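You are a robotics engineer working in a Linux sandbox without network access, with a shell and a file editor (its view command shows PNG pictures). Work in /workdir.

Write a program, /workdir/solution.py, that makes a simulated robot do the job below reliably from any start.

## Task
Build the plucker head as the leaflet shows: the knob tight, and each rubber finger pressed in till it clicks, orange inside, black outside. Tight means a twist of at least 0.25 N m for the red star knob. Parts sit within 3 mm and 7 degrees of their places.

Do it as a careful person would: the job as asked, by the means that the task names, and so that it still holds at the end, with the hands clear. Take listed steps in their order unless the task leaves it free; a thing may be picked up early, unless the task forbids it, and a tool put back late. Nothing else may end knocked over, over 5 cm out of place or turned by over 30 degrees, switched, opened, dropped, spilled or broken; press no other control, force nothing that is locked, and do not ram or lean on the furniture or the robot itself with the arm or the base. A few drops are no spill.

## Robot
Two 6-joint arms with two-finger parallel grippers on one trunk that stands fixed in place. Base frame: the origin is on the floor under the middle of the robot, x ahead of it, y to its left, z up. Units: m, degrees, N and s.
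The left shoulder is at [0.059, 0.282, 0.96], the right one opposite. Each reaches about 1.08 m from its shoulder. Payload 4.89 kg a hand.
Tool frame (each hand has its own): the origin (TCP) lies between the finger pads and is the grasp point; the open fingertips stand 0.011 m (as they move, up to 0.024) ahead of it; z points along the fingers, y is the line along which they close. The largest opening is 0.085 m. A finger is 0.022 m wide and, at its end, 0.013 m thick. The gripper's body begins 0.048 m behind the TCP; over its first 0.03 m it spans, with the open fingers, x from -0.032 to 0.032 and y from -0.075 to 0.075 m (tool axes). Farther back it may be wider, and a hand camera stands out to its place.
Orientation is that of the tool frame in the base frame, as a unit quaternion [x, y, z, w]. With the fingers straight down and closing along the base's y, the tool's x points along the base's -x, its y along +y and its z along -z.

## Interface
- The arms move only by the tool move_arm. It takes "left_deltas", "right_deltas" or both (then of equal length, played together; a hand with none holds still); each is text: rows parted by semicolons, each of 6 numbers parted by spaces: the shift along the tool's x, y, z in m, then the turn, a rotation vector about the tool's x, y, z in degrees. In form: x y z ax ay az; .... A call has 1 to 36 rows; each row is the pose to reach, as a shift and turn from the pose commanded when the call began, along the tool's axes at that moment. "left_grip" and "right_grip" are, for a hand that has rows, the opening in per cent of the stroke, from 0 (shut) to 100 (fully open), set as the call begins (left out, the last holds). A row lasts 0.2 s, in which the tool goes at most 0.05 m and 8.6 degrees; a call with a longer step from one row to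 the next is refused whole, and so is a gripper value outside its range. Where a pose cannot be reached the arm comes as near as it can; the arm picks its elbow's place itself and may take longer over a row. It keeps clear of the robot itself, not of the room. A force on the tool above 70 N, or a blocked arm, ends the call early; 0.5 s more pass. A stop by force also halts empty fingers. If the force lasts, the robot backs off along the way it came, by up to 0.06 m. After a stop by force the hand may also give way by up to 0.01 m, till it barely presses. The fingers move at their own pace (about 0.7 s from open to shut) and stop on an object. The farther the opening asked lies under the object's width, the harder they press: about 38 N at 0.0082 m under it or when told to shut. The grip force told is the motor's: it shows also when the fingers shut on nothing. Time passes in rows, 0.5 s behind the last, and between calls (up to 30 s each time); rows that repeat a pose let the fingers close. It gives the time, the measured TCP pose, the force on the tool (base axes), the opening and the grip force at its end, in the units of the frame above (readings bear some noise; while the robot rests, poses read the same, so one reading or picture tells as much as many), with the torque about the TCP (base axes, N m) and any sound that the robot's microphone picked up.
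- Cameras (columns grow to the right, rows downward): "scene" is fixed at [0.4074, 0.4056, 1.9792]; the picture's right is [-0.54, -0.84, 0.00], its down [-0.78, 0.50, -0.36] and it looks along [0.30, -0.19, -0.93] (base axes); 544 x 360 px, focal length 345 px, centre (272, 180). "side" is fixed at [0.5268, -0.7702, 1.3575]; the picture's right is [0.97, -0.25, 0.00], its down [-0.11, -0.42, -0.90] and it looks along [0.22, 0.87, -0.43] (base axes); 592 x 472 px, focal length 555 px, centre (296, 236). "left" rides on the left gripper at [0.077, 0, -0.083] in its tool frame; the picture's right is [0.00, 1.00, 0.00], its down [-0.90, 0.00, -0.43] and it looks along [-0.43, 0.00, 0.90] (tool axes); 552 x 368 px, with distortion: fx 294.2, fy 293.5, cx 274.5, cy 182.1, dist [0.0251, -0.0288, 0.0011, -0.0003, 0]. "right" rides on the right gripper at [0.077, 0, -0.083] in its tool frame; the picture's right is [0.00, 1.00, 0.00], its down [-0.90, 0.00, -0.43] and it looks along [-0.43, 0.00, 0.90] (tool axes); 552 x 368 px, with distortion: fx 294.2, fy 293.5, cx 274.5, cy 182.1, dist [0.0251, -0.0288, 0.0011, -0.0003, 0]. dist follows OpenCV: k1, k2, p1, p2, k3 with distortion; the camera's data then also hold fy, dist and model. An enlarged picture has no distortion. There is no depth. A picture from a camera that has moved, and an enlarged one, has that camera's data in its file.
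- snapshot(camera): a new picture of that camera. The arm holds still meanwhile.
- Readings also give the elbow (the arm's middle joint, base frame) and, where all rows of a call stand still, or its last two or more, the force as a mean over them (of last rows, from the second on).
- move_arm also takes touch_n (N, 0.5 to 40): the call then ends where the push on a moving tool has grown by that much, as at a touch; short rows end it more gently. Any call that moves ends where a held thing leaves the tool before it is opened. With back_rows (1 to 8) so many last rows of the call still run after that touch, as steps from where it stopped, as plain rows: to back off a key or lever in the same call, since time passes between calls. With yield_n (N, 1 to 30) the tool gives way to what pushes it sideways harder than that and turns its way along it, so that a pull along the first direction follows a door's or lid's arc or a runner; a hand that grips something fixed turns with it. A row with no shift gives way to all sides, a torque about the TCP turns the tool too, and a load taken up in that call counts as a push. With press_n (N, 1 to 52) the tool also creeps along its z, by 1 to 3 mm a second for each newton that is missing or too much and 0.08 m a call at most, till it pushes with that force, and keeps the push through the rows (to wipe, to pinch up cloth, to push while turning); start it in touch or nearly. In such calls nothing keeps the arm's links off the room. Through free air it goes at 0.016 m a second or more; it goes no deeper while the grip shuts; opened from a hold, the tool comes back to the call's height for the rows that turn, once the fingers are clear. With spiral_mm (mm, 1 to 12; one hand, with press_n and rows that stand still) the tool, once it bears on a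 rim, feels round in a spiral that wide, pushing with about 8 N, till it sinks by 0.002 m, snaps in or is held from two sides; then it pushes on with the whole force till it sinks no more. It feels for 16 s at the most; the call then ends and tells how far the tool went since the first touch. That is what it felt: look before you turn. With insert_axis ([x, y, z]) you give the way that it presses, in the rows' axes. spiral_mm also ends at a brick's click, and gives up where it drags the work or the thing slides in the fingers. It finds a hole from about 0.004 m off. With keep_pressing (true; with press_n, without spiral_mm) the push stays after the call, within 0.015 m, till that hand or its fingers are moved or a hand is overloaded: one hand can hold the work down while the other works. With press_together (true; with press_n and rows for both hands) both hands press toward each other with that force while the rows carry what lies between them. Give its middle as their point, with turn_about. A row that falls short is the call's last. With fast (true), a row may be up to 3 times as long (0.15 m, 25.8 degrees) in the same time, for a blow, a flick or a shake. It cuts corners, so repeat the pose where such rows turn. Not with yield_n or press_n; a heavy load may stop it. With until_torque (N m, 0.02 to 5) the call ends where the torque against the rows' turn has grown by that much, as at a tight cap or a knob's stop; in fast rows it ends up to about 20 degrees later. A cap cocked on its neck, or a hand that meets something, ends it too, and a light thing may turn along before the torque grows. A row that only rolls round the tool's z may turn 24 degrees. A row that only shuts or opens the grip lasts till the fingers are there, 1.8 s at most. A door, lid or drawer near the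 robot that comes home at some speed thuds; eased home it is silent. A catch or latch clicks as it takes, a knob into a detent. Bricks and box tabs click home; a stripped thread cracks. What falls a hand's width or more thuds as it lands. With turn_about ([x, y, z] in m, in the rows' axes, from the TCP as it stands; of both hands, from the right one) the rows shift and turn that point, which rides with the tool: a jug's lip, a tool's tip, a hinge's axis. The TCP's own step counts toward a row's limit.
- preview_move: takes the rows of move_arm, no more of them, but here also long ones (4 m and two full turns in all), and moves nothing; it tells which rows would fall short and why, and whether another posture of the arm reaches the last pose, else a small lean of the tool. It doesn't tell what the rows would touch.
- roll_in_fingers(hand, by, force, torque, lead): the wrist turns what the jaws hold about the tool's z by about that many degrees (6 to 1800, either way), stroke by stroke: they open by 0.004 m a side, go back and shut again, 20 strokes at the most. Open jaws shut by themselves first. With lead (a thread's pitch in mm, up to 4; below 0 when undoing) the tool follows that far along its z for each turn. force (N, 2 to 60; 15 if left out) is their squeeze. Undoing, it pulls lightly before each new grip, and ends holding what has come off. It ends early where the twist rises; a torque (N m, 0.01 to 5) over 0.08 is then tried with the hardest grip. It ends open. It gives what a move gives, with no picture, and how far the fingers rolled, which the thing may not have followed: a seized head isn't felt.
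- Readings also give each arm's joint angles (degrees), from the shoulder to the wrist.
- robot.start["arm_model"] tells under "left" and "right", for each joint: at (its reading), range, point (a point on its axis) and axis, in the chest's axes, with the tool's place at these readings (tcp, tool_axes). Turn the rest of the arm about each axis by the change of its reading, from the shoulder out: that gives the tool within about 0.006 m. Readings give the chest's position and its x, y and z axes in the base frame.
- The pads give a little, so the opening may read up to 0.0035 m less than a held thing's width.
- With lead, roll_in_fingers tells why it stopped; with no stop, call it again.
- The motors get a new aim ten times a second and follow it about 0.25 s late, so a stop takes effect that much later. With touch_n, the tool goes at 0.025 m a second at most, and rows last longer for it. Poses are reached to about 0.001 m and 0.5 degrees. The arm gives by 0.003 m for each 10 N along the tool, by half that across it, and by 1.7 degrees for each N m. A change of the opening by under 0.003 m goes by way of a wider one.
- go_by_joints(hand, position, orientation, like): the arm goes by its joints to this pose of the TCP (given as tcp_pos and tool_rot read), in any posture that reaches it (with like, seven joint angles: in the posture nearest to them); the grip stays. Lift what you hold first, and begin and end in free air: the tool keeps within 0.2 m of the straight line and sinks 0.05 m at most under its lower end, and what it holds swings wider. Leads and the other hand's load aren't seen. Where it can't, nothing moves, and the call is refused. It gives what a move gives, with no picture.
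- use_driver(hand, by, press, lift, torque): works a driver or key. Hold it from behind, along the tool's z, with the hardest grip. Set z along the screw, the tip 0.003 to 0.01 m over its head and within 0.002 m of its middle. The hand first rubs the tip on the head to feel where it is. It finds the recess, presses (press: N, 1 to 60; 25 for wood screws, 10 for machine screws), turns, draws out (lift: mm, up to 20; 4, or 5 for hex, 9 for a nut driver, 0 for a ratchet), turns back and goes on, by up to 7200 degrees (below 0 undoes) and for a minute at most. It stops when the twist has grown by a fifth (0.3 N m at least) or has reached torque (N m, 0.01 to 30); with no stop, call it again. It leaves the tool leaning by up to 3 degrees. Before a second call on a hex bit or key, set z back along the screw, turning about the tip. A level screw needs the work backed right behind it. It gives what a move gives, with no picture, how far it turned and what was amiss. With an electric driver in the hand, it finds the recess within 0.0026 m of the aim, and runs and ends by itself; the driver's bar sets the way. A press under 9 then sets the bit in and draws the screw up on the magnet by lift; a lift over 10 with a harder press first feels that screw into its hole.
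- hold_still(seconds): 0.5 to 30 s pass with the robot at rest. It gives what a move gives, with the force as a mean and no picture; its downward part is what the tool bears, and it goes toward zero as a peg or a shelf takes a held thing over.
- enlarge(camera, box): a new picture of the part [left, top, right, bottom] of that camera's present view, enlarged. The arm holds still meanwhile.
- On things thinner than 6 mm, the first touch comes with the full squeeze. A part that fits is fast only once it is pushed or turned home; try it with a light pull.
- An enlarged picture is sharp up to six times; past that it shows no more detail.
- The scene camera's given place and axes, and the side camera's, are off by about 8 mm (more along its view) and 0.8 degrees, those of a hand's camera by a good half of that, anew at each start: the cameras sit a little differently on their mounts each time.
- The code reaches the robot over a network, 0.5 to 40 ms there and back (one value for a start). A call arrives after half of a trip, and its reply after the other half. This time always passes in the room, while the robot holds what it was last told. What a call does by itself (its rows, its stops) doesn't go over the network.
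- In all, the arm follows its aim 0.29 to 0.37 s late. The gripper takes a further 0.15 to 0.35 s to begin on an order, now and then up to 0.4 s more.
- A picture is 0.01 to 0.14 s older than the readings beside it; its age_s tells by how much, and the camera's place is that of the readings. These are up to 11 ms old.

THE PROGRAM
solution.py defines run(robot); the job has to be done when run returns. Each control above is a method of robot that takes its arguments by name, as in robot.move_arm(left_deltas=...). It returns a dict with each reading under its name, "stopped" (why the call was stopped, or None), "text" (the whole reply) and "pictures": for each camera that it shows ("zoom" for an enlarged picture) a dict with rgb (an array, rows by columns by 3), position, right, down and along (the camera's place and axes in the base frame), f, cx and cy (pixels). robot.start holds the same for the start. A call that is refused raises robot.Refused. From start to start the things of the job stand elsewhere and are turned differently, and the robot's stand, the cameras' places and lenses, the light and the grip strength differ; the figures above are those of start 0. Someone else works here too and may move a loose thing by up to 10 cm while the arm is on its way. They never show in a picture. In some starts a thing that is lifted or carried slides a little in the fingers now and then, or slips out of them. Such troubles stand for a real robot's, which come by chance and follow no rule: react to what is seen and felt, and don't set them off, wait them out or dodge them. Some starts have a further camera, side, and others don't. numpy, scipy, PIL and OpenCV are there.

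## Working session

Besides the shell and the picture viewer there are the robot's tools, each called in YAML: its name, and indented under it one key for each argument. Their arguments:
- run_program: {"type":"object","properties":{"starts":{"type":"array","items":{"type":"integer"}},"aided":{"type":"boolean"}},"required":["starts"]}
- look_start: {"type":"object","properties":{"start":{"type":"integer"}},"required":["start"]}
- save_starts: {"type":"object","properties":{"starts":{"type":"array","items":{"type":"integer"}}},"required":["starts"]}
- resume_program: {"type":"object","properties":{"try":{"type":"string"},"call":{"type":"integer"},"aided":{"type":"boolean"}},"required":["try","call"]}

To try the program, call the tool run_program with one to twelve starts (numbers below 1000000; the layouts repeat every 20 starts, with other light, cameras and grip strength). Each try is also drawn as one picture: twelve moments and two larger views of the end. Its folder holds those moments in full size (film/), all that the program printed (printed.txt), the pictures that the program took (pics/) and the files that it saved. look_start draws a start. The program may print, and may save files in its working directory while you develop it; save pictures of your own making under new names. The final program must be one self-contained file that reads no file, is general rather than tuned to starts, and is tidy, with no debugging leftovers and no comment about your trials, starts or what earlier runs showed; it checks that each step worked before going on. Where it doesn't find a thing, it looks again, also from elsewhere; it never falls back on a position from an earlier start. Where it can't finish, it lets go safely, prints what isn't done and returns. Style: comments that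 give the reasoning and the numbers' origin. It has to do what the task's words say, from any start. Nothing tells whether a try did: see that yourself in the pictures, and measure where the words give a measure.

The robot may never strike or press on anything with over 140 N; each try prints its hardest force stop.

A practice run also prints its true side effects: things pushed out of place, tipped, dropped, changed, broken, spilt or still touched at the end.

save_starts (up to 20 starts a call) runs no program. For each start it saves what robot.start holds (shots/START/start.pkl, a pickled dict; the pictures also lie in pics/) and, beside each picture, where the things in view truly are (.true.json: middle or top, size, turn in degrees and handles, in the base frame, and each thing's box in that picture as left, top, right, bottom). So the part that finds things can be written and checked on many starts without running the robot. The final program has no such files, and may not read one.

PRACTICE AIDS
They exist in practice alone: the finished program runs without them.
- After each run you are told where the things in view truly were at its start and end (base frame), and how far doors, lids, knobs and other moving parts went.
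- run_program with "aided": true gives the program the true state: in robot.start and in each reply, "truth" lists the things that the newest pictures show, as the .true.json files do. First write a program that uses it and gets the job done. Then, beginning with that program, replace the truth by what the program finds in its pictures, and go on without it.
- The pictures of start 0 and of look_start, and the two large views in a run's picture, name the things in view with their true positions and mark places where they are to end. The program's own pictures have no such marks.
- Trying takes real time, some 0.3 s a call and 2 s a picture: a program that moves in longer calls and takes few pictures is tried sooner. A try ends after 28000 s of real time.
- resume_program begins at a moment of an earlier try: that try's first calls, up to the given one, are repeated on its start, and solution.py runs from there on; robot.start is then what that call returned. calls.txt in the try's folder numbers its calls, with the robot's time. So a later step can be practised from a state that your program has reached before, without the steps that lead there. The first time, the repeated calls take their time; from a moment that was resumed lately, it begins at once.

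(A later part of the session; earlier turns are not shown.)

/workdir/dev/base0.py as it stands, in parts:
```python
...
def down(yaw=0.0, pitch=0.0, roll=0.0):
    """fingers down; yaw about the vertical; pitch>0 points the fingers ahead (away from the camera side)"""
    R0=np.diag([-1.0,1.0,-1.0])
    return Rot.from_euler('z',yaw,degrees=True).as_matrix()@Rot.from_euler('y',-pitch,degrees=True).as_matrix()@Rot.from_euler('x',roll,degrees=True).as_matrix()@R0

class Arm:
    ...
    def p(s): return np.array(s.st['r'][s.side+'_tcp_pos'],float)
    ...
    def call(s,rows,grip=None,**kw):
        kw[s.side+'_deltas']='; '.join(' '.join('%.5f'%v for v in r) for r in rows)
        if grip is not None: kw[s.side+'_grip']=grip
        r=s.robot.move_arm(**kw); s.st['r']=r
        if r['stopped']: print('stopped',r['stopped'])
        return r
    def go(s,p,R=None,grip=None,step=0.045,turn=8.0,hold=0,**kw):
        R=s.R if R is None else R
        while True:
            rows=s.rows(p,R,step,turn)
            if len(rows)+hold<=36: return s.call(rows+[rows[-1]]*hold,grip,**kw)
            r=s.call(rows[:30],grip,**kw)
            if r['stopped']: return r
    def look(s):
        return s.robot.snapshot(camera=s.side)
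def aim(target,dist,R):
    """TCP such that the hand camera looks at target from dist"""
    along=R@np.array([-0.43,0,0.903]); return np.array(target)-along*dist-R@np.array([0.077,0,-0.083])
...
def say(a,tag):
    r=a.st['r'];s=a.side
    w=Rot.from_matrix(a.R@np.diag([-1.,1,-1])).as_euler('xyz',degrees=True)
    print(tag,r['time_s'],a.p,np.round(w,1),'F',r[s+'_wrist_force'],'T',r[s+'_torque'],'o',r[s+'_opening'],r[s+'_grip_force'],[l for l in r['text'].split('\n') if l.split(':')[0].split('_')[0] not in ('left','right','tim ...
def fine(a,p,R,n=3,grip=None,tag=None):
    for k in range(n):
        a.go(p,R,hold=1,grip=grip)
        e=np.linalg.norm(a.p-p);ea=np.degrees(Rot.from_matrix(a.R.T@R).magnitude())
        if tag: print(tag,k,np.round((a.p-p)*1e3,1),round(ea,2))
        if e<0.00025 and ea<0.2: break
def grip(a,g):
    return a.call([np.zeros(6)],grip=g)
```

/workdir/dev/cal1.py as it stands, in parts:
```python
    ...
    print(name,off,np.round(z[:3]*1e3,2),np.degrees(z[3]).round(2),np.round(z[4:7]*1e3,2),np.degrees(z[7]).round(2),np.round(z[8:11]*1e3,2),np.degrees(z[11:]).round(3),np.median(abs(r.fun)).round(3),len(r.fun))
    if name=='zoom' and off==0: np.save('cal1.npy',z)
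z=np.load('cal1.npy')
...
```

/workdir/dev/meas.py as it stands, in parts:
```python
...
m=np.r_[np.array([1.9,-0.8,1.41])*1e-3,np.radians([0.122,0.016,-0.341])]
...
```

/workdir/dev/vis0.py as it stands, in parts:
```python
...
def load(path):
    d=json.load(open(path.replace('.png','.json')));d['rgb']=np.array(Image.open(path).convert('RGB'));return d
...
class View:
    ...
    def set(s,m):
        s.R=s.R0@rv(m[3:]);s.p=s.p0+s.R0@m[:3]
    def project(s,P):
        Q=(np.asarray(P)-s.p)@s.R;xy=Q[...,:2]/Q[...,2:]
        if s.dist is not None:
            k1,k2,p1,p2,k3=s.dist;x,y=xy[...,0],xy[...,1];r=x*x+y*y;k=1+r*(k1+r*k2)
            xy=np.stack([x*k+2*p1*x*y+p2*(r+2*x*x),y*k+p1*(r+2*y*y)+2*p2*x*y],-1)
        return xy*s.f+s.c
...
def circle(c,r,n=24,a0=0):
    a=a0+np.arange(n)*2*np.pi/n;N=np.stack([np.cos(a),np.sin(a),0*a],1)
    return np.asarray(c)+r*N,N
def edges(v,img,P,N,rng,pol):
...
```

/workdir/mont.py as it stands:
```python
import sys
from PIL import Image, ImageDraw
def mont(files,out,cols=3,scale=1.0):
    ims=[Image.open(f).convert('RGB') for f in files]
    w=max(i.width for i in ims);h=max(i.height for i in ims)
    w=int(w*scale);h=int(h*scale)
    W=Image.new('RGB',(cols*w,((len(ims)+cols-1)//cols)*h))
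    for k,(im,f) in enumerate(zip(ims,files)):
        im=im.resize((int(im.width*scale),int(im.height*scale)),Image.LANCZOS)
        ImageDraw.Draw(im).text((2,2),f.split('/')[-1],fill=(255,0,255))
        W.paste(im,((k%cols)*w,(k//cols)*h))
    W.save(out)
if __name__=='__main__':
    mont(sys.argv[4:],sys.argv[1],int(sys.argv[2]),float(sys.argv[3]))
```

```bash
cd /workdir; ls runs/007_start1; cat runs/007_start1/log.txt
```

```text
calls.txt
film
film.png
log.txt
pics
printed.txt
solution.py
still [0. 0. 0.] t 2.7 [ 0.1  0.2 -0.5] [0. 0. 0.] [17.5, 36.4, 0.0, 59.5, 96.0, 90.0, 17.5]
still [0. 0. 0.] t 3.5 [ 0.1  0.2 -0.5] [0. 0. 0.] [17.5, 36.4, 0.0, 59.5, 96.0, 90.0, 17.5]
still [0. 0. 0.] t 4.3 [ 0.   0.2 -0.5] [0. 0. 0.] [17.5, 36.4, 0.0, 59.5, 96.0, 90.0, 17.5]
still [0. 0. 0.] t 7.6 [ 0.1  0.2 -0.5] [0. 0. 0.] [17.5, 36.4, 0.0, 59.5, 96.0, 90.0, 17.5]
x [0.3 0.  0. ] t 8.4 [ 0.6  1.  -0.3] [0. 0. 0.] [17.4, 36.6, 0.0, 59.3, 95.9, 90.0, 17.4]
x [0.3 0.  0. ] t 9.2 [0.4 1.1 0.7] [0. 0. 0.] [17.4, 36.5, 0.0, 59.2, 95.8, 90.0, 17.4]
x [0.3 0.  0. ] t 10.0 [1.1 0.7 0.7] [0. 0. 0.] [17.4, 36.7, 0.0, 59.0, 95.7, 90.0, 17.4]
x [0.3 0.  0. ] t 10.8 [2.  1.6 0.7] [0. 0. 0.] [17.3, 36.8, 0.0, 58.8, 95.6, 90.0, 17.3]
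x [0.3 0.  0. ] t 11.6 [1.4 0.5 0.7] [0. 0. 0.] [17.4, 36.8, 0.0, 58.7, 95.6, 90.0, 17.4]
x [-0.3  0.   0. ] t 12.4 [1.7 0.5 0.6] [0. 0. 0.] [17.4, 36.8, 0.0, 58.7, 95.6, 90.0, 17.4]
x [-0.3  0.   0. ] t 13.2 [2.  0.5 0.7] [0. 0. 0.] [17.4, 36.8, 0.0, 58.7, 95.6, 90.0, 17.4]
x [-0.3  0.   0. ] t 14.0 [1.4 0.7 0.2] [0. 0. 0.] [17.4, 36.7, 0.0, 59.0, 95.7, 90.0, 17.4]
x [-0.3  0.   0. ] t 14.8 [0.7 1.1 0.6] [0. 0. 0.] [17.4, 36.5, 0.0, 59.3, 95.8, 90.0, 17.4]
x [-0.3  0.   0. ] t 15.6 [0.9 1.1 0.6] [0. 0. 0.] [17.4, 36.5, 0.0, 59.3, 95.8, 90.0, 17.4]
y [0.  0.3 0. ] t 16.4 [0.9 0.8 0.6] [0. 0. 0.] [17.4, 36.5, 0.0, 59.3, 95.8, 90.0, 17.4]
y [0.  0.3 0. ] t 17.2 [0.9 0.5 0.6] [0. 0. 0.] [17.4, 36.5, 0.0, 59.3, 95.8, 90.0, 17.4]
y [0.  0.3 0. ] t 18.0 [2.2 0.8 1.4] [0. 0. 0.] [17.3, 36.6, 0.0, 58.9, 95.6, 90.0, 17.3]
y [0.  0.3 0. ] t 18.8 [2.2 0.5 1.4] [0. 0. 0.] [17.3, 36.6, 0.0, 58.9, 95.6, 90.0, 17.3]
y [0.  0.3 0. ] t 19.6 [2.2 0.2 1.4] [0. 0. 0.] [17.3, 36.6, 0.0, 58.9, 95.6, 90.0, 17.3]
y [ 0.  -0.3  0. ] t 20.4 [1.  0.9 1.6] [0. 0. 0.] [17.3, 36.5, 0.0, 59.2, 95.7, 90.0, 17.3]
y [ 0.  -0.3  0. ] t 21.2 [1.1 1.2 1.5] [0. 0. 0.] [17.3, 36.5, 0.0, 59.2, 95.7, 90.0, 17.3]
y [ 0.  -0.3  0. ] t 22.0 [1.1 1.5 1.5] [0. 0. 0.] [17.3, 36.5, 0.0, 59.2, 95.7, 90.0, 17.3]
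y [ 0.  -0.3  0. ] t 22.8 [1.9 0.5 0.6] [0. 0. 0.] [17.4, 36.7, 0.0, 59.0, 95.7, 90.0, 17.4]
y [ 0.  -0.3  0. ] t 23.6 [1.9 0.9 0.7] [0. 0. 0.] [17.4, 36.7, 0.0, 59.0, 95.7, 90.0, 17.4]
z [ 0.  0. -3.] t 24.4 [2.  0.8 0.7] [0. 0. 0.] [17.4, 36.7, 0.0, 59.4, 96.1, 90.0, 17.4]
z [ 0.  0. -3.] t 25.2 [2.7 0.4 0.8] [0. 0. 0.] [17.4, 37.0, 0.0, 59.4, 96.4, 90.0, 17.4]
z [ 0.  0. -3.] t 26.0 [2.1 0.8 0.4] [0. 0. 0.] [17.4, 36.9, 0.0, 60.0, 96.9, 90.0, 17.4]
z [ 0.  0. -3.] t 26.8 [2.1 0.6 1.3] [0. 0. 0.] [17.4, 36.9, 0.0, 60.3, 97.2, 90.0, 17.4]
z [0. 0. 3.] t 27.6 [2.3 0.7 1.3] [0. 0. 0.] [17.4, 36.9, 0.0, 59.9, 96.8, 90.0, 17.4]
z [0. 0. 3.] t 28.4 [2.2 0.9 1.4] [0. 0. 0.] [17.4, 36.8, 0.0, 59.6, 96.4, 90.0, 17.4]
z [0. 0. 3.] t 29.2 [2.1 0.9 1.3] [0. 0. 0.] [17.4, 36.7, 0.0, 59.2, 96.0, 90.0, 17.4]
z [0. 0. 3.] t 30.1 [2.1 0.8 2.2] [0. 0. 0.] [17.4, 36.7, 0.0, 58.8, 95.5, 90.0, 17.4]
z [  0.   0. -20.] t 31.1 [1.5 1.1 0.4] [0. 0. 0.] [17.4, 37.0, 0.0, 61.5, 98.5, 90.0, 17.4]
z [ 0.  0. 20.] t 32.1 [0.3 1.8 0.9] [0. 0. 0.] [17.4, 36.4, 0.0, 59.5, 95.9, 90.0, 17.4]
z [  0.   0. -20.] t 33.1 [1.1 1.3 1.1] [0. 0. 0.] [17.4, 36.9, 0.0, 61.5, 98.4, 90.0, 17.4]
z [ 0.  0. 20.] t 34.1 [0.3 1.6 0.2] [0. 0. 0.] [17.4, 36.4, 0.0, 59.4, 95.9, 90.0, 17.4]
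z [  0.   0. -20.] t 35.1 [1.5 1.1 1.4] [0. 0. 0.] [17.4, 37.0, 0.0, 61.4, 98.3, 90.0, 17.4]
z [ 0.  0. 20.] t 36.1 [1.6 2.3 1.9] [0. 0. 0.] [17.3, 36.5, 0.0, 59.1, 95.6, 90.0, 17.3]
zh [  0.   0. -20.] t 37.9 [1.6 2.1 1.8] [0. 0. 0.] [17.3, 36.9, 0.0, 61.5, 98.4, 90.0, 17.3]
zh [ 0.  0. 20.] t 39.7 [2.  1.9 0.5] [0. 0. 0.] [17.3, 36.6, 0.0, 59.1, 95.7, 90.0, 17.3]
zh [  0.   0. -20.] t 41.5 [ 2.3  1.1 -0.2] [0. 0. 0.] [17.4, 37.1, 0.0, 61.3, 98.5, 90.0, 17.4]
zh [ 0.  0. 20.] t 43.3 [ 1.8  1.2 -0.5] [0. 0. 0.] [17.4, 36.7, 0.0, 59.2, 95.9, 90.0, 17.4]
zt [  0.   0. -20.] t 44.7 [ 2.3  1.2 -0.3] [0. 0. 0.] [17.4, 37.1, 0.0, 61.4, 98.6, 90.0, 17.4]
zt [ 0.  0. 20.] t 46.1 [ 2.   2.2 -0.3] [0. 0. 0.] [17.3, 36.6, 0.0, 59.2, 95.8, 90.0, 17.3]
zt [  0.   0. -20.] t 47.5 [ 3.7  1.8 -0.3] [0. 0. 0.] [17.3, 37.2, 0.0, 61.1, 98.4, 90.0, 17.3]
zt [ 0.  0. 20.] t 48.9 [2.  1.4 0.7] [0. 0. 0.] [17.4, 36.7, 0.0, 59.0, 95.7, 90.0, 17.4]
```

```bash
cd /workdir/dev; cat > ex5.py <<'EOF'
def run(robot):
    st={'r':robot.start};L=Arm(robot,'left',st);Rr=Arm(robot,'right',st)
    R=down(0);L.go(aim([0.832,0.375,0.858],0.2,R),R,hold=3)
    cp=L.p.copy();cR=L.R.copy();log=[]
    def mv(d,w=(0,0,0),n=1,hold=1,**kw):
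        nonlocal cp,cR
        d=np.array(d,float);w=np.array(w,float)
        r=L.call([np.r_[cR.T@d,w]*(k+1)/n for k in range(n)]+[np.r_[cR.T@d,w]]*hold,**kw);cp=cp+d;cR=cR@Rot.from_rotvec(w,degrees=True).as_matrix()
        z=robot.enlarge(camera='left',box=[92,61,460,306])['pictures']['zoom']
        log.append((cp.copy(),cR.copy(),L.p,L.R,z,r['left_joint angles']))
    mv([0,0,0])
    for k in range(8): mv([0.0003,0,0])
    for k in range(8): mv([-0.0003,0,0])
    for k in range(5): mv([0,0,-0.003])
    for k in range(6): mv([0,0,0],[0.15,0,0])
    for k in range(6): mv([0,0,0],[0,0.15,0])
    for k in range(6): mv([0,0,0],[0,0,0.15])
    pickle.dump(log,open('log.pkl','wb'))
EOF
cat base0.py ex5.py > ../solution.py
```

```text
(no output)
```

run_program:
  starts: [1]
  aided: true

```text
start 1: the program ran to its end; ended at 44 s after 81 calls; force stops 0; side effects: none; picture: runs/008_start1/film.png
truly, at the start (base frame, m): plucker hub middle [0.73, 0.073, 0.891], turned -93.0 degrees; blue seal ring middle [0.687, 0.46, 0.85], turned -90.0 degrees; white finger plate middle [0.832, 0.375, 0.859], turned -70.0 degrees; brass washer middle [0.628, 0.368, 0.844], turned -127.0 degrees; red star knob middle [0.653, 0.226, 0.853], turned -38.0 degrees; black rubber finger middle [0.858, -0.017, 0.888], turned 137.0 degrees; black rubber finger middle [0.637, -0.243, 0.888], turned -113.0 degrees; black rubber finger middle [0.642, -0.347, 0.888], turned -161.0 degrees; black rubber finger middle [0.785, -0.369, 0.888], turned -24.0 degrees; black rubber finger middle [0.762, -0.31, 0.894], turned -90.0 degrees; black rubber finger middle [0.632, -0.079, 0.888], turned 79.0 degrees; black rubber finger middle [0.824, -0.19, 0.894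], turned -90.0 degrees; black rubber finger middle [0.709, -0.076, 0.888], turned 6.0 degrees; orange rubber finger middle [0.835, -0.386, 0.888], turned -86.0 degrees; orange rubber finger middle [0.772, -0.075, 0.888], turned -137.0 degrees; orange rubber finger middle [0.762, -0.25, 0.894], turned -90.0 degrees
truly, at the end (base frame, m): plucker hub middle [0.73, 0.073, 0.891], turned -93.0 degrees; blue seal ring middle [0.687, 0.46, 0.85], turned -90.0 degrees; white finger plate middle [0.832, 0.375, 0.859], turned -70.0 degrees; brass washer middle [0.628, 0.368, 0.844], turned -127.0 degrees; red star knob middle [0.653, 0.226, 0.853], turned -38.0 degrees; black rubber finger middle [0.858, -0.017, 0.888], turned 137.0 degrees; black rubber finger middle [0.637, -0.243, 0.888], turned -113.0 degrees; black rubber finger middle [0.642, -0.347, 0.888], turned -161.0 degrees; black rubber finger middle [0.785, -0.369, 0.888], turned -24.0 degrees; black rubber finger middle [0.762, -0.31, 0.894], turned -90.0 degrees; black rubber finger middle [0.632, -0.079, 0.888], turned 79.0 degrees; black rubber finger middle [0.824, -0.19, 0.894], turned -90.0 degrees; black rubber finger middle [0.709, -0.076, 0.888], turned 6.0 degrees; orange rubber finger middle [0.835, -0.386, 0.888], turned -86.0 degrees; orange rubber finger middle [0.772, -0.075, 0.888], turned -137.0 degrees; orange rubber finger middle [0.762, -0.25, 0.894], turned -90.0 degrees
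```

```bash
cd /workdir/dev; cat > cal2.py <<'EOF'
from meas import *
import pickle
from scipy.optimize import least_squares
np.set_printoptions(suppress=True,linewidth=200,formatter={'float':lambda x:'%6.2f'%x})
def model(x,g):
    P=[];N=[]
    for r,n,a0 in ((g[0],4,0),(g[1],8,np.pi/8)):
        for k in range(n):
            a=x[3]+a0+k*2*np.pi/n
            p,nn=circle(x[:3]+[r*np.cos(a),r*np.sin(a),0],g[2],16);P.append(p);N.append(nn)
    return np.vstack(P),np.vstack(N)
z=np.load('cal1.npy');P,N=model(z[:4],z[4:8])
log=pickle.load(open('../runs/008_start1/log.pkl','rb'))
for i,(cp,cR,p,R,pic,j) in enumerate(log):
    v=View(pic,m);pg,Rg=v.p.copy(),v.R.copy();x=m.copy()
    for rng in (5,3,2):
        v.set(x);q,n,ok=edges(v,v.grey,P,N,rng,1)
        def res(x): v.set(x);return ((v.project(P)-q)*n).sum(1)[ok]
        x=least_squares(res,x,loss='cauchy',f_scale=0.4,x_scale=1e-3).x
    v.set(x)
    if i==0: M=R.T@Rg;o=R.T@(pg-p);p0=p;R0=R;pv0=v.p-v.R@M.T@o;Rv0=v.R@M.T
    f=lambda A,B=R0:Rot.from_matrix(B.T@A).as_rotvec(degrees=True)
    print('cmd',(cp-p0)*1e3,f(cR),'read',(p-p0)*1e3,f(R),'campose',(pg-Rg@M.T@o-p0)*1e3,f(Rg@M.T),'seen',(v.p-v.R@M.T@o-pv0)*1e3,f(v.R@M.T,Rv0))
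EOF
python3 cal2.py | tr -s ' '
```

```text
cmd [ 0.00 0.00 -0.10] [ 0.00 0.00 0.00] read [ 0.00 0.00 0.00] [ 0.00 0.00 0.00] campose [ 0.00 0.00 0.00] [ 0.00 0.00 0.00] seen [ 0.00 0.00 0.00] [ 0.00 0.00 0.00]
cmd [ 0.30 0.00 -0.10] [ 0.00 0.00 0.00] read [ 0.70 -0.20 -0.10] [ 0.00 0.00 0.00] campose [ 0.97 -0.26 -0.13] [ -0.01 0.02 -0.01] seen [ 0.99 -0.34 -0.14] [ -0.00 0.02 -0.00]
cmd [ 0.60 0.00 -0.10] [ 0.00 0.00 0.00] read [ 0.80 -0.10 -1.10] [ 0.00 0.00 0.00] campose [ 1.10 -0.16 -1.00] [ -0.01 -0.00 -0.01] seen [ 1.00 -0.30 -1.09] [ 0.01 0.00 -0.00]
cmd [ 0.90 0.00 -0.10] [ 0.00 0.00 0.00] read [ 1.80 -0.60 -1.00] [ 0.00 0.00 0.00] campose [ 1.76 -0.37 -1.24] [ -0.01 0.03 -0.01] seen [ 1.93 -0.64 -1.10] [ 0.01 0.01 -0.00]
cmd [ 1.20 0.00 -0.10] [ 0.00 0.00 0.00] read [ 1.80 -0.60 -0.90] [ 0.00 0.00 0.00] campose [ 1.76 -0.37 -1.23] [ -0.01 0.03 -0.01] seen [ 1.89 -0.60 -1.03] [ 0.01 -0.03 0.00]
cmd [ 1.50 0.00 -0.10] [ 0.00 0.00 0.00] read [ 2.70 -0.90 -1.20] [ 0.00 0.00 0.00] campose [ 2.55 -0.68 -1.25] [ 0.01 0.03 -0.02] seen [ 2.85 -0.97 -1.12] [ -0.01 0.01 0.00]
cmd [ 1.80 0.00 -0.10] [ 0.00 0.00 0.00] read [ 2.90 0.10 -1.90] [ 0.00 0.00 0.00] campose [ 3.19 0.23 -1.91] [ 0.00 0.01 -0.02] seen [ 3.15 -0.06 -1.92] [ 0.01 0.02 -0.00]
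cmd [ 2.10 0.00 -0.10] [ 0.00 0.00 0.00] read [ 2.90 0.00 -1.70] [ 0.00 0.00 0.00] campose [ 3.20 0.13 -1.80] [ -0.01 -0.00 -0.02] seen [ 3.08 -0.15 -1.79] [ -0.00 -0.01 -0.00]
cmd [ 2.40 0.00 -0.10] [ 0.00 0.00 0.00] read [ 3.40 -0.10 -1.60] [ 0.00 0.00 0.00] campose [ 3.82 0.04 -1.58] [ -0.01 -0.01 -0.02] seen [ 3.54 -0.25 -1.67] [ -0.02 -0.02 -0.00]
cmd [ 2.10 0.00 -0.10] [ 0.00 0.00 0.00] read [ 3.90 -0.20 -1.80] [ 0.00 0.00 0.00] campose [ 4.09 -0.07 -1.81] [ -0.01 0.01 -0.01] seen [ 4.04 -0.41 -1.83] [ 0.02 -0.00 0.00]
cmd [ 1.80 0.00 -0.10] [ 0.00 0.00 0.00] read [ 3.00 -0.10 -0.90] [ 0.00 0.00 0.00] campose [ 3.08 -0.08 -1.01] [ -0.00 0.01 -0.01] seen [ 3.20 -0.28 -0.88] [ 0.01 0.01 -0.01]
cmd [ 1.50 0.00 -0.10] [ 0.00 0.00 0.00] read [ 3.00 -0.30 -1.80] [ 0.00 0.00 0.00] campose [ 3.07 0.14 -1.83] [ -0.01 0.02 -0.02] seen [ 3.13 -0.33 -1.85] [ 0.01 -0.02 0.00]
cmd [ 1.20 0.00 -0.10] [ 0.00 0.00 0.00] read [ 1.30 0.10 -1.70] [ 0.00 0.00 0.00] campose [ 1.51 0.39 -2.09] [ 0.01 -0.01 -0.00] seen [ 1.42 0.19 -1.86] [ 0.02 -0.02 0.00]
cmd [ 0.90 0.00 -0.10] [ 0.00 0.00 0.00] read [ 1.20 0.00 -1.80] [ 0.00 0.00 0.00] campose [ 1.37 0.29 -2.22] [ 0.01 0.02 0.00] seen [ 1.37 0.13 -1.94] [ 0.01 -0.00 0.00]
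cmd [ 0.60 0.00 -0.10] [ 0.00 0.00 0.00] read [ 1.20 0.00 -1.80] [ 0.00 0.00 0.00] campose [ 1.38 0.29 -2.12] [ 0.01 0.01 -0.00] seen [ 1.37 0.14 -1.92] [ 0.02 -0.00 0.00]
cmd [ 0.30 0.00 -0.10] [ 0.00 0.00 0.00] read [ 0.90 -0.90 -0.90] [ 0.00 0.00 0.00] campose [ 1.08 -0.49 -1.12] [ 0.00 0.01 -0.01] seen [ 1.10 -0.76 -0.93] [ 0.01 0.00 0.00]
cmd [ 0.00 0.00 -0.10] [ 0.00 0.00 0.00] read [ 0.90 -0.90 -1.00] [ 0.00 0.00 0.00] campose [ 1.07 -0.49 -1.22] [ 0.00 0.02 -0.01] seen [ 1.08 -0.79 -1.03] [ 0.00 0.00 0.01]
cmd [ 0.00 0.00 -3.10] [ 0.00 0.00 0.00] read [ 1.00 -0.60 -4.10] [ 0.00 0.00 0.00] campose [ 1.18 -0.47 -4.32] [ -0.02 0.01 -0.00] seen [ 1.10 -0.87 -4.08] [ -0.01 -0.01 -0.00]
cmd [ 0.00 0.00 -6.10] [ 0.00 0.00 0.00] read [ 1.00 -0.60 -6.20] [ 0.00 0.00 0.00] campose [ 1.06 -0.58 -6.34] [ -0.00 0.03 -0.01] seen [ 1.13 -0.88 -6.18] [ -0.01 0.01 -0.01]
cmd [ 0.00 0.00 -9.10] [ 0.00 0.00 0.00] read [ 0.10 -0.40 -9.90] [ 0.00 0.00 0.00] campose [ 0.04 -0.38 -10.45] [ 0.00 0.04 -0.02] seen [ 0.16 -0.58 -10.23] [ 0.00 0.02 -0.00]
cmd [ 0.00 0.00 -12.10] [ 0.00 0.00 0.00] read [ 0.10 -0.70 -13.20] [ 0.00 0.00 0.00] campose [ 0.36 -0.29 -13.44] [ 0.01 0.03 -0.01] seen [ 0.21 -0.64 -13.19] [ -0.00 0.01 -0.00]
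cmd [ 0.00 0.00 -15.10] [ 0.00 0.00 0.00] read [ 0.30 0.50 -16.20] [ 0.00 0.00 0.00] campose [ 0.39 0.70 -16.51] [ 0.00 0.01 -0.01] seen [ 0.50 0.38 -16.17] [ 0.01 -0.00 -0.00]
cmd [ 0.00 0.00 -15.10] [ 0.15 0.00 0.00] read [ 0.80 -1.20 -16.00] [ 0.00 0.00 0.00] campose [ 1.16 -0.86 -16.43] [ -0.02 0.03 -0.00] seen [ 1.14 -1.07 -16.19] [ -0.01 0.02 0.00]
cmd [ 0.00 0.00 -15.10] [ 0.30 0.00 0.00] read [ 0.80 -1.10 -16.00] [ 0.00 0.00 0.00] campose [ 1.08 -0.86 -16.42] [ -0.02 0.01 -0.00] seen [ 1.13 -1.01 -16.16] [ 0.00 0.00 -0.00]
cmd [ 0.00 0.00 -15.10] [ 0.45 0.00 0.00] read [ 1.20 0.20 -16.20] [ 0.46 0.11 0.00] campose [ 1.37 0.21 -16.42] [ 0.48 0.16 -0.01] seen [ 1.38 0.01 -16.16] [ 0.47 0.15 -0.01]
cmd [ 0.00 0.00 -15.10] [ 0.60 0.00 0.00] read [ 2.20 -0.20 -17.10] [ 0.46 0.11 0.00] campose [ 2.25 0.05 -17.43] [ 0.47 0.17 -0.02] seen [ 2.37 -0.26 -17.17] [ 0.49 0.16 0.00]
cmd [ 0.00 0.00 -15.10] [ 0.75 0.00 0.00] read [ 2.20 -0.10 -17.00] [ 0.46 0.11 0.00] campose [ 2.26 0.15 -17.32] [ 0.47 0.16 -0.03] seen [ 2.39 -0.24 -17.11] [ 0.49 0.15 -0.00]
cmd [ 0.00 0.00 -15.10] [ 0.90 0.00 0.00] read [ 1.00 -0.60 -16.20] [ 1.03 0.34 0.00] campose [ 1.06 -0.56 -16.31] [ 0.95 0.31 -0.01] seen [ 1.19 -0.73 -16.20] [ 0.97 0.30 -0.00]
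cmd [ 0.00 0.00 -15.10] [ 0.90 0.15 0.00] read [ 1.00 -0.80 -16.10] [ 1.03 0.34 0.00] campose [ 1.06 -0.66 -16.30] [ 0.95 0.30 -0.02] seen [ 1.16 -0.85 -16.15] [ 0.97 0.28 -0.00]
cmd [ 0.00 0.00 -15.10] [ 0.90 0.30 0.00] read [ 1.30 0.30 -16.20] [ 1.03 0.34 0.00] campose [ 1.37 0.41 -16.29] [ 0.97 0.29 -0.02] seen [ 1.44 0.20 -16.17] [ 0.97 0.29 -0.00]
cmd [ 0.00 0.00 -15.10] [ 0.90 0.45 0.00] read [ 1.30 0.20 -16.10] [ 1.03 0.34 0.00] campose [ 1.38 0.31 -16.19] [ 0.97 0.29 -0.02] seen [ 1.44 0.16 -16.12] [ 0.97 0.29 -0.00]
cmd [ 0.00 0.00 -15.10] [ 0.90 0.60 0.00] read [ 1.50 0.10 -16.00] [ 0.80 0.69 0.00] campose [ 1.48 -0.06 -16.33] [ 0.81 0.77 -0.02] seen [ 1.64 0.05 -16.04] [ 0.82 0.76 -0.00]
cmd [ 0.00 0.00 -15.10] [ 0.90 0.75 0.01] read [ 1.40 0.20 -16.10] [ 0.80 0.69 0.00] campose [ 1.36 0.03 -16.45] [ 0.82 0.78 -0.02] seen [ 1.53 0.13 -16.12] [ 0.84 0.77 0.00]
cmd [ 0.00 0.00 -15.10] [ 0.90 0.90 0.01] read [ 0.90 -0.80 -16.20] [ 0.80 0.69 0.00] campose [ 1.17 -0.64 -16.03] [ 0.81 0.77 -0.03] seen [ 1.22 -0.94 -16.09] [ 0.82 0.76 -0.01]
cmd [ 0.00 0.00 -15.10] [ 0.90 0.90 0.16] read [ 0.90 -0.80 -16.20] [ 0.80 0.69 0.00] campose [ 1.27 -0.64 -16.04] [ 0.81 0.77 -0.03] seen [ 1.24 -0.90 -16.12] [ 0.81 0.76 -0.01]
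cmd [ 0.00 0.00 -15.10] [ 0.90 0.90 0.31] read [ 0.20 0.60 -17.10] [ 0.80 0.69 0.00] campose [ 0.66 0.63 -17.15] [ 0.82 0.78 -0.02] seen [ 0.55 0.38 -17.09] [ 0.83 0.77 -0.00]
cmd [ 0.00 0.00 -15.10] [ 0.90 0.90 0.46] read [ 0.20 0.50 -17.10] [ 0.80 0.69 0.46] campose [ 0.44 0.45 -17.36] [ 0.81 0.79 0.49] seen [ 0.55 0.36 -17.07] [ 0.83 0.76 0.50]
cmd [ 0.00 0.00 -15.10] [ 0.90 0.90 0.61] read [ 1.40 0.20 -16.00] [ 0.80 0.69 0.46] campose [ 1.27 0.36 -16.23] [ 0.81 0.77 0.49] seen [ 1.53 0.07 -16.06] [ 0.84 0.77 0.50]
cmd [ 0.00 0.00 -15.10] [ 0.91 0.89 0.76] read [ 1.40 0.30 -15.90] [ 0.80 0.69 0.46] campose [ 1.27 0.37 -16.13] [ 0.81 0.77 0.48] seen [ 1.51 0.10 -16.05] [ 0.83 0.77 0.49]
cmd [ 0.00 0.00 -15.10] [ 0.91 0.89 0.91] read [ 1.40 0.20 -15.90] [ 0.80 0.69 1.03] campose [ 1.33 0.21 -16.15] [ 0.82 0.79 0.97] seen [ 1.52 0.06 -16.02] [ 0.82 0.77 1.00]
```

```bash
cd /workdir/dev; sed -n 44,62p ../runs/006_start1/calls.txt | tr '\n' ';'; python3 - <<'EOF'
s=open('base0.py').read()
s=s.replace("        if r['stopped']: print('stopped',r['stopped'])\n","")
s=s.replace("    print(tag,r['time_s']","    LOG(tag,r['time_s']")
s+='''
def LOG(*a):
    open('log.txt','a').write(' '.join(str(x) for x in a)+'\\n')
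def do(a,name,**kw):
    r=getattr(a.robot,name)(**kw);a.st['r']=r;say(a,name);return r
'''
open('base0.py','w').write(s)
EOF
cat > ex6.py <<'EOF'
def run(robot):
    st={'r':robot.start};L=Arm(robot,'left',st);Rr=Arm(robot,'right',st)
    H=np.array([0.73,0.0733])
    def obs(): robot.enlarge(camera='right',box=[206,130,346,223])
    def pick(xy,z,R,g,zs=1.02):
        L.go([*xy,zs],R,grip=g);fine(L,[*xy,z+0.03],R,n=2);L.go([*xy,z],R,step=0.01,touch_n=8);say(L,'down')
        grip(L,0);say(L,'shut');L.go([*xy,zs],R);say(L,'up');L.look()
    R=down(0)
    say(L,'begin')
    L.go([*H,1.02],R);fine(L,[*H,0.969],R);say(L,'over')
    L.call([np.zeros(6)]*3,press_n=8,spiral_mm=4);say(L,'spiral');obs()
    L.go([*L.p[:2],0.935],R,step=0.005,touch_n=5);say(L,'washer down');obs()
    grip(L,60);L.go([*H,1.02],R);obs()
    R=down(-38)
    pick([0.653,0.226],0.872,R,70)
    robot.enlarge(camera='left',box=[206,150,346,243])
    R=down(0)
    L.go([*H,1.02],R);fine(L,[*H,0.972],R);say(L,'over');obs()
    L.call([np.zeros(6)]*3,press_n=8,spiral_mm=4);say(L,'spiral');obs()
    do(L,'roll_in_fingers',hand='left',by=720,lead=1.25,torque=0.3);obs()
    do(L,'roll_in_fingers',hand='left',by=1800,lead=1.25,torque=0.3);obs()
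    L.look()
EOF
cat base0.py ex6.py > ../solution.py
```

```text
44 53.6 s move_arm;45 54.6 s move_arm;46 56.4 s move_arm;47 57.6 s move_arm;48 59.0 s move_arm;49 60.5 s hold_still;50 60.5 s snapshot;51 63.4 s move_arm;52 65.4 s move_arm;53 66.4 s move_arm;54 67.4 s move_arm;55 67.4 s snapshot;56 67.5 s enlarge;57 68.7 s move_arm;58 68.7 s enlarge;59 68.7 s snapshot;60 70.1 s move_arm;61 71.1 s move_arm;62 71.1 s enlarge;
```

resume_program:
  try: "006_start1"
  call: 50
  aided: true

```text
start 1: the program ran to its end; ended at 219 s after 31 calls; force stops 0; side effects: none; picture: runs/009_start1/film.png
truly, at the start (base frame, m): plucker hub middle [0.73, 0.073, 0.891], turned -93.0 degrees; blue seal ring middle [0.687, 0.46, 0.85], turned -90.0 degrees; white finger plate middle [0.832, 0.375, 0.859], turned -70.0 degrees; brass washer middle [0.628, 0.368, 0.844], turned -127.0 degrees; red star knob middle [0.653, 0.226, 0.853], turned -38.0 degrees; black rubber finger middle [0.858, -0.017, 0.888], turned 137.0 degrees; black rubber finger middle [0.637, -0.243, 0.888], turned -113.0 degrees; black rubber finger middle [0.642, -0.347, 0.888], turned -161.0 degrees; black rubber finger middle [0.785, -0.369, 0.888], turned -24.0 degrees; black rubber finger middle [0.762, -0.31, 0.894], turned -90.0 degrees; black rubber finger middle [0.632, -0.079, 0.888], turned 79.0 degrees; black rubber finger middle [0.824, -0.19, 0.894], turned -90.0 degrees; black rubber finger middle [0.709, -0.076, 0.888], turned 6.0 degrees; orange rubber finger middle [0.835, -0.386, 0.888], turned -86.0 degrees; orange rubber finger middle [0.772, -0.075, 0.888], turned -137.0 degrees; orange rubber finger middle [0.762, -0.25, 0.894], turned -90.0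 degrees
truly, at the end (base frame, m): plucker hub middle [0.73, 0.073, 0.891], turned -93.0 degrees; blue seal ring middle [0.73, 0.073, 0.882], turned -88.0 degrees; white finger plate middle [0.73, 0.073, 0.904], turned -93.0 degrees; brass washer middle [0.73, 0.073, 0.923], turned -133.0 degrees; red star knob middle [0.73, 0.073, 0.939], turned -4.0 degrees; black rubber finger middle [0.858, -0.017, 0.888], turned 137.0 degrees; black rubber finger middle [0.637, -0.243, 0.888], turned -113.0 degrees; black rubber finger middle [0.642, -0.347, 0.888], turned -161.0 degrees; black rubber finger middle [0.785, -0.369, 0.888], turned -24.0 degrees; black rubber finger middle [0.762, -0.31, 0.894], turned -90.0 degrees; black rubber finger middle [0.632, -0.079, 0.888], turned 79.0 degrees; black rubber finger middle [0.824, -0.19, 0.894], turned -90.0 degrees; black rubber finger middle [0.709, -0.076, 0.888], turned 6.0 degrees; orange rubber finger middle [0.835, -0.386, 0.888], turned -86.0 degrees; orange rubber finger middle [0.772, -0.075, 0.888], turned -137.0 degrees; orange rubber finger middle [0.762, -0.25, 0.894], turned -90.0 degrees
```

```bash
cd /workdir; d=$(ls -d runs/* | tail -1); echo $d; cat $d/log.txt; ls $d/pics | wc -l; python3 mont.py pics/m.png 4 0.8 $(ls $d/pics/*.png | tail -12 )
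```

```text
runs/009_start1
begin 61.2 [0.6258 0.3664 1.02  ] [0.  0.1 0. ] F [0.5, 0.7, -0.8] T [0.03, 0.01, 0.0] o 0.0354 34.4 ['taken']
over 66.5 [0.7305 0.0729 0.9692] [0.2 0.3 0.1] F [-0.3, 0.5, -0.4] T [-0.01, 0.01, -0.02] o 0.0354 34.4 []
spiral 75.4 [0.7292 0.0724 0.9425] [ 0.3 -0.3  1.3] F [0.9, 0.0, 0.0] T [-0.04, 0.0, 0.0] o 0.0348 32.2 ['the left tool went since the first touch: [0.0, -0.0007, -0.0007]', 'stopped in row 3 (left hand): it sank and bears again, or is held from two sides; the commanded pose is now the measured one']
washer down 76.5 [0.7292 0.0724 0.9425] [ 0.2 -0.3  0.9] F [-0.4, 1.6, 0.8] T [-0.01, 0.0, -0.01] o 0.0348 32.7 ["stopped in row 2 (left hand): the force on the tool changed by as much as was asked; the commanded pose now lies on the row's line, as far along as the tool got"]
down 85.1 [0.6513 0.2251 0.8722] [  0.1   0.  -38.1] F [0.3, 0.4, -0.2] T [-0.02, -0.02, -0.01] o 0.0599 0.1 []
shut 86.9 [0.6515 0.2249 0.874 ] [  0.1   0.  -37.9] F [-0.8, 0.5, 4.2] T [0.04, -0.06, 0.04] o 0.0434 34.8 []
up 88.3 [0.651  0.2276 1.0179] [ -0.1   0.1 -37.9] F [-1.0, 0.1, -0.5] T [-0.01, 0.01, -0.01] o 0.0434 35.0 []
over 93.2 [0.7299 0.0722 0.9721] [-0.1  0.1  0.3] F [0.3, -5.5, 4.6] T [-0.15, 0.01, 0.06] o 0.0432 34.5 []
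spiral 95.4 [0.7283 0.0729 0.966 ] [0.8 0.3 0.5] F [0.4, 0.1, 0.7] T [0.03, -0.01, 0.02] o 0.0418 28.9 ['the left tool went since the first touch: [-0.0015, 0.0007, -0.0059]', 'stopped in row 3 (left hand): it sank and bears again, or is held from two sides; the commanded pose is now the measured one']
roll_in_fingers 150.0 [0.7301 0.0729 0.9645] [1.  0.3 0.2] F [0.0, -0.1, 0.2] T [0.0, 0.04, 0.0] o 0.0622 0.1 ['fingers rolled: 720.0', 'strokes: 6']
roll_in_fingers 218.8 [0.7301 0.0734 0.9612] [-4.0e-01 -1.0e-01 -1.7e+02] F [-0.1, 0.1, -0.2] T [0.0, 0.03, 0.0] o 0.0615 0.0 ['fingers rolled: 1070.0', 'strokes: 7']
22
```

View /workdir/pics/m.png

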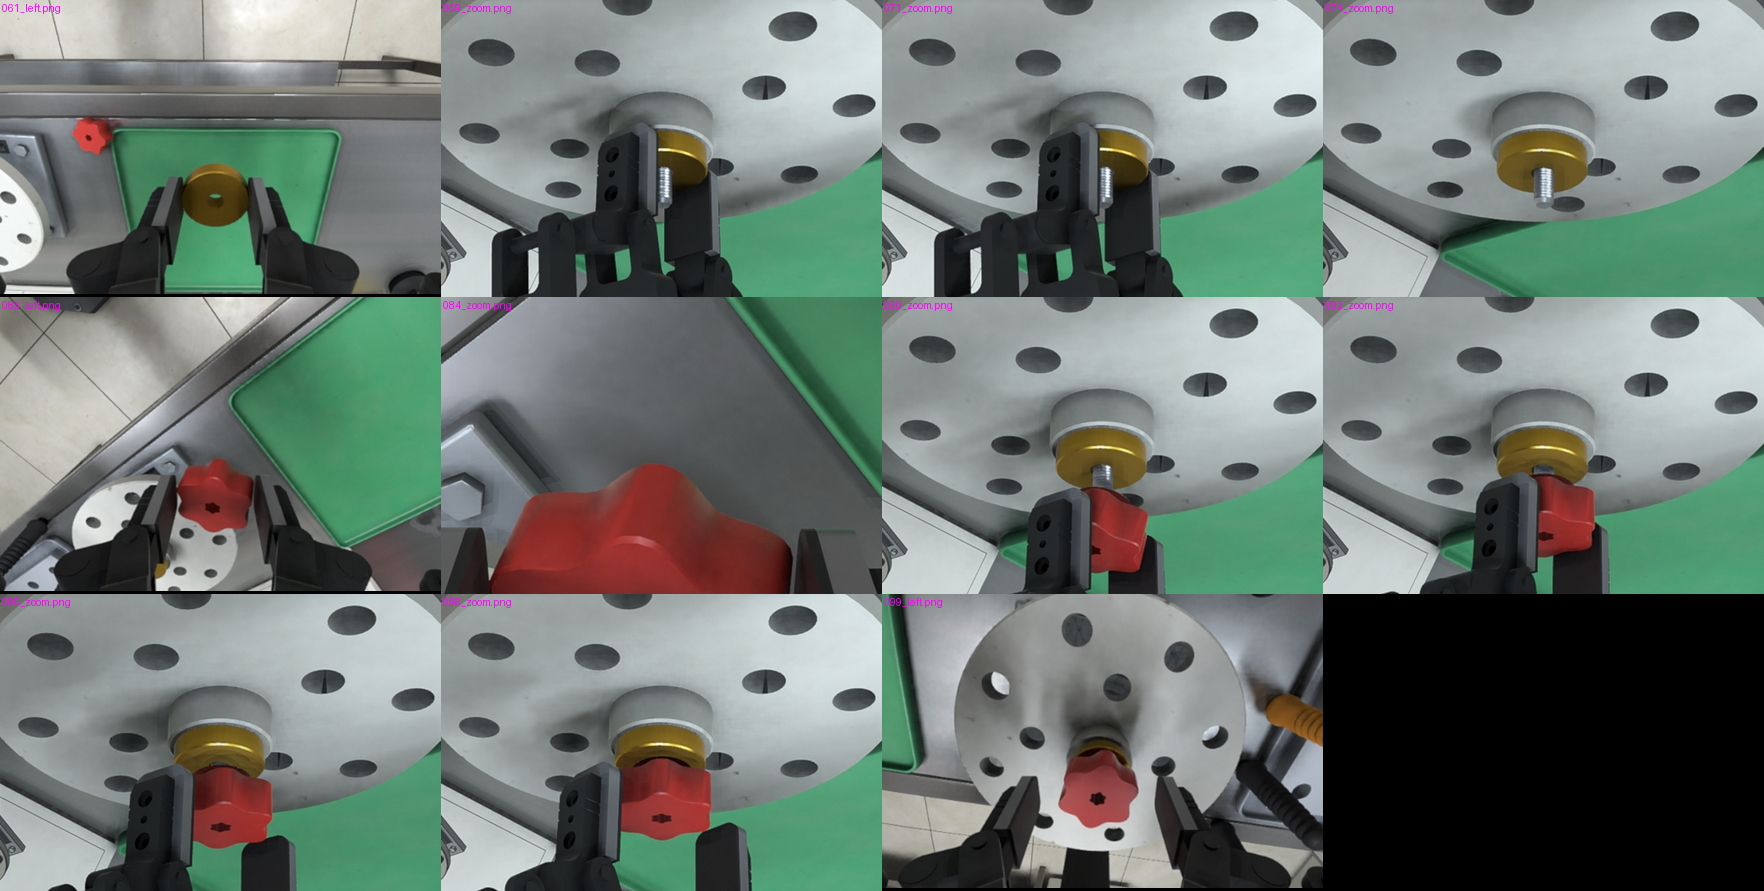

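```bash
cd /workdir/dev; tail -4 ../runs/009_start1/calls.txt; python3 - <<'EOF'
s=open('base0.py').read()
s=s.replace("if l.split(':')[0].split('_')[0] not in ('left','right','time','chest position','chest axes') and 'joints allow' not in l","if not l.startswith(('left_','right_','time_s','chest ')) and 'joints allow' not in l")
open('base0.py','w').write(s)
EOF
cat > ex7.py <<'EOF'
def run(robot):
    st={'r':robot.start};L=Arm(robot,'left',st);Rr=Arm(robot,'right',st)
    LOG(robot.start['text'][-600:])
    H=np.array([0.73,0.0733])
    def obs(): robot.enlarge(camera='right',box=[156,110,396,270])
    do(L,'hold_still',seconds=0.5)
    L.go(L.p,down(-90),turn=8);L.go(L.p,down(0),turn=8)
    grip(L,0);say(L,'shut')
    L.call([[0,0,0,0,0,2*k] for k in range(1,16)],until_torque=0.35);say(L,'twist')
    do(L,'hold_still',seconds=0.5)
    L.call([[0,0,0,0,0,1*k] for k in range(1,3)]);say(L,'twist')
    do(L,'hold_still',seconds=0.5)
    grip(L,70);L.go([*H,1.08],down(0))
    def hole(k,inner):
        a=np.radians(-93+(90*k if inner else 22.5+45*k));return H+(0.0459 if inner else 0.0768)*np.array([np.cos(a),np.sin(a)])
    def one(xy,z0,R,h,Ri,zg):
        L.go([*xy,1.08],R,grip=45);fine(L,[*xy,z0+0.125],R,n=2);L.go([*xy,z0+zg],R,step=0.015,touch_n=8);say(L,'down');L.look();e=L.p-[*xy,z0]
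        grip(L,0);say(L,'shut');L.look();L.go([*xy,1.09],R);say(L,'up');L.look()
        e=Ri@R.T@e
        L.go([*h,1.09],Ri);fine(L,np.r_[h,0.906]+e,Ri);say(L,'over');LOG(np.r_[h,0.903]+e);obs();L.look()
        L.call([np.zeros(6)]*3,press_n=25,spiral_mm=3,insert_axis=list(L.R.T@[0,0,-1]));say(L,'spiral');obs();L.look()
        L.call([np.r_[L.R.T@[0,0,0.002],0,0,0]]*3);say(L,'pull')
        L.go(L.p-[0,0,0.002]);say(L,'back')
        grip(L,35);L.go(L.p+[0,0,0.08]);obs()
    one([0.772,-0.075],0.84,down(0),hole(0,1),down(0),0.09)
    one([0.709,-0.076],0.84,down(0,25),hole(5,0),down(0,25),0.088)
EOF
cat base0.py ex7.py > ../solution.py
```

```text
78 150.0 s enlarge
79 218.8 s roll_in_fingers
80 218.8 s enlarge
81 218.8 s snapshot
```

resume_program:
  try: "009_start1"
  call: 79
  aided: true

```text
start 1: the program ran to its end; ended at 175 s after 56 calls; force stops 0; side effects: plucker knob on the floor; picture: runs/010_start1/film.png
truly, at the start (base frame, m): plucker hub middle [0.73, 0.073, 0.891], turned -93.0 degrees; blue seal ring middle [0.687, 0.46, 0.85], turned -90.0 degrees; white finger plate middle [0.832, 0.375, 0.859], turned -70.0 degrees; brass washer middle [0.628, 0.368, 0.844], turned -127.0 degrees; red star knob middle [0.653, 0.226, 0.853], turned -38.0 degrees; black rubber finger middle [0.858, -0.017, 0.888], turned 137.0 degrees; black rubber finger middle [0.637, -0.243, 0.888], turned -113.0 degrees; black rubber finger middle [0.642, -0.347, 0.888], turned -161.0 degrees; black rubber finger middle [0.785, -0.369, 0.888], turned -24.0 degrees; black rubber finger middle [0.762, -0.31, 0.894], turned -90.0 degrees; black rubber finger middle [0.632, -0.079, 0.888], turned 79.0 degrees; black rubber finger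 middle [0.824, -0.19, 0.894], turned -90.0 degrees; black rubber finger middle [0.709, -0.076, 0.888], turned 6.0 degrees; orange rubber finger middle [0.835, -0.386, 0.888], turned -86.0 degrees; orange rubber finger middle [0.772, -0.075, 0.888], turned -137.0 degrees; orange rubber finger middle [0.762, -0.25, 0.894], turned -90.0 degrees
truly, at the end (base frame, m): plucker hub middle [0.73, 0.073, 0.891], turned -93.0 degrees; white finger plate middle [0.73, 0.073, 0.904], turned -94.0 degrees; brass washer middle [0.73, 0.074, 0.923], turned -135.0 degrees; red star knob middle [0.402, 0.311, 0.01], turned 26.0 degrees; black rubber finger middle [0.858, -0.017, 0.888], turned 137.0 degrees; black rubber finger middle [0.637, -0.243, 0.888], turned -113.0 degrees; black rubber finger middle [0.642, -0.347, 0.888], turned -161.0 degrees; black rubber finger middle [0.785, -0.369, 0.888], turned -24.0 degrees; black rubber finger middle [0.762, -0.31, 0.894], turned -90.0 degrees; black rubber finger middle [0.632, -0.079, 0.888], turned 79.0 degrees; black rubber finger middle [0.824, -0.19, 0.894], turned -90.0 degrees; black rubber finger middle [0.709, -0.076, 0.888], turned 6.0 degrees; orange rubber finger middle [0.835, -0.386, 0.888], turned -86.0 degrees; orange rubber finger middle [0.727, 0.027, 0.939], turned -136.0 degrees; orange rubber finger middle [0.762, -0.25, 0.894], turned -90.0 degrees; orange rubber finger middle [0.723, -0.385, 0.888], turned 34.0 degrees
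```

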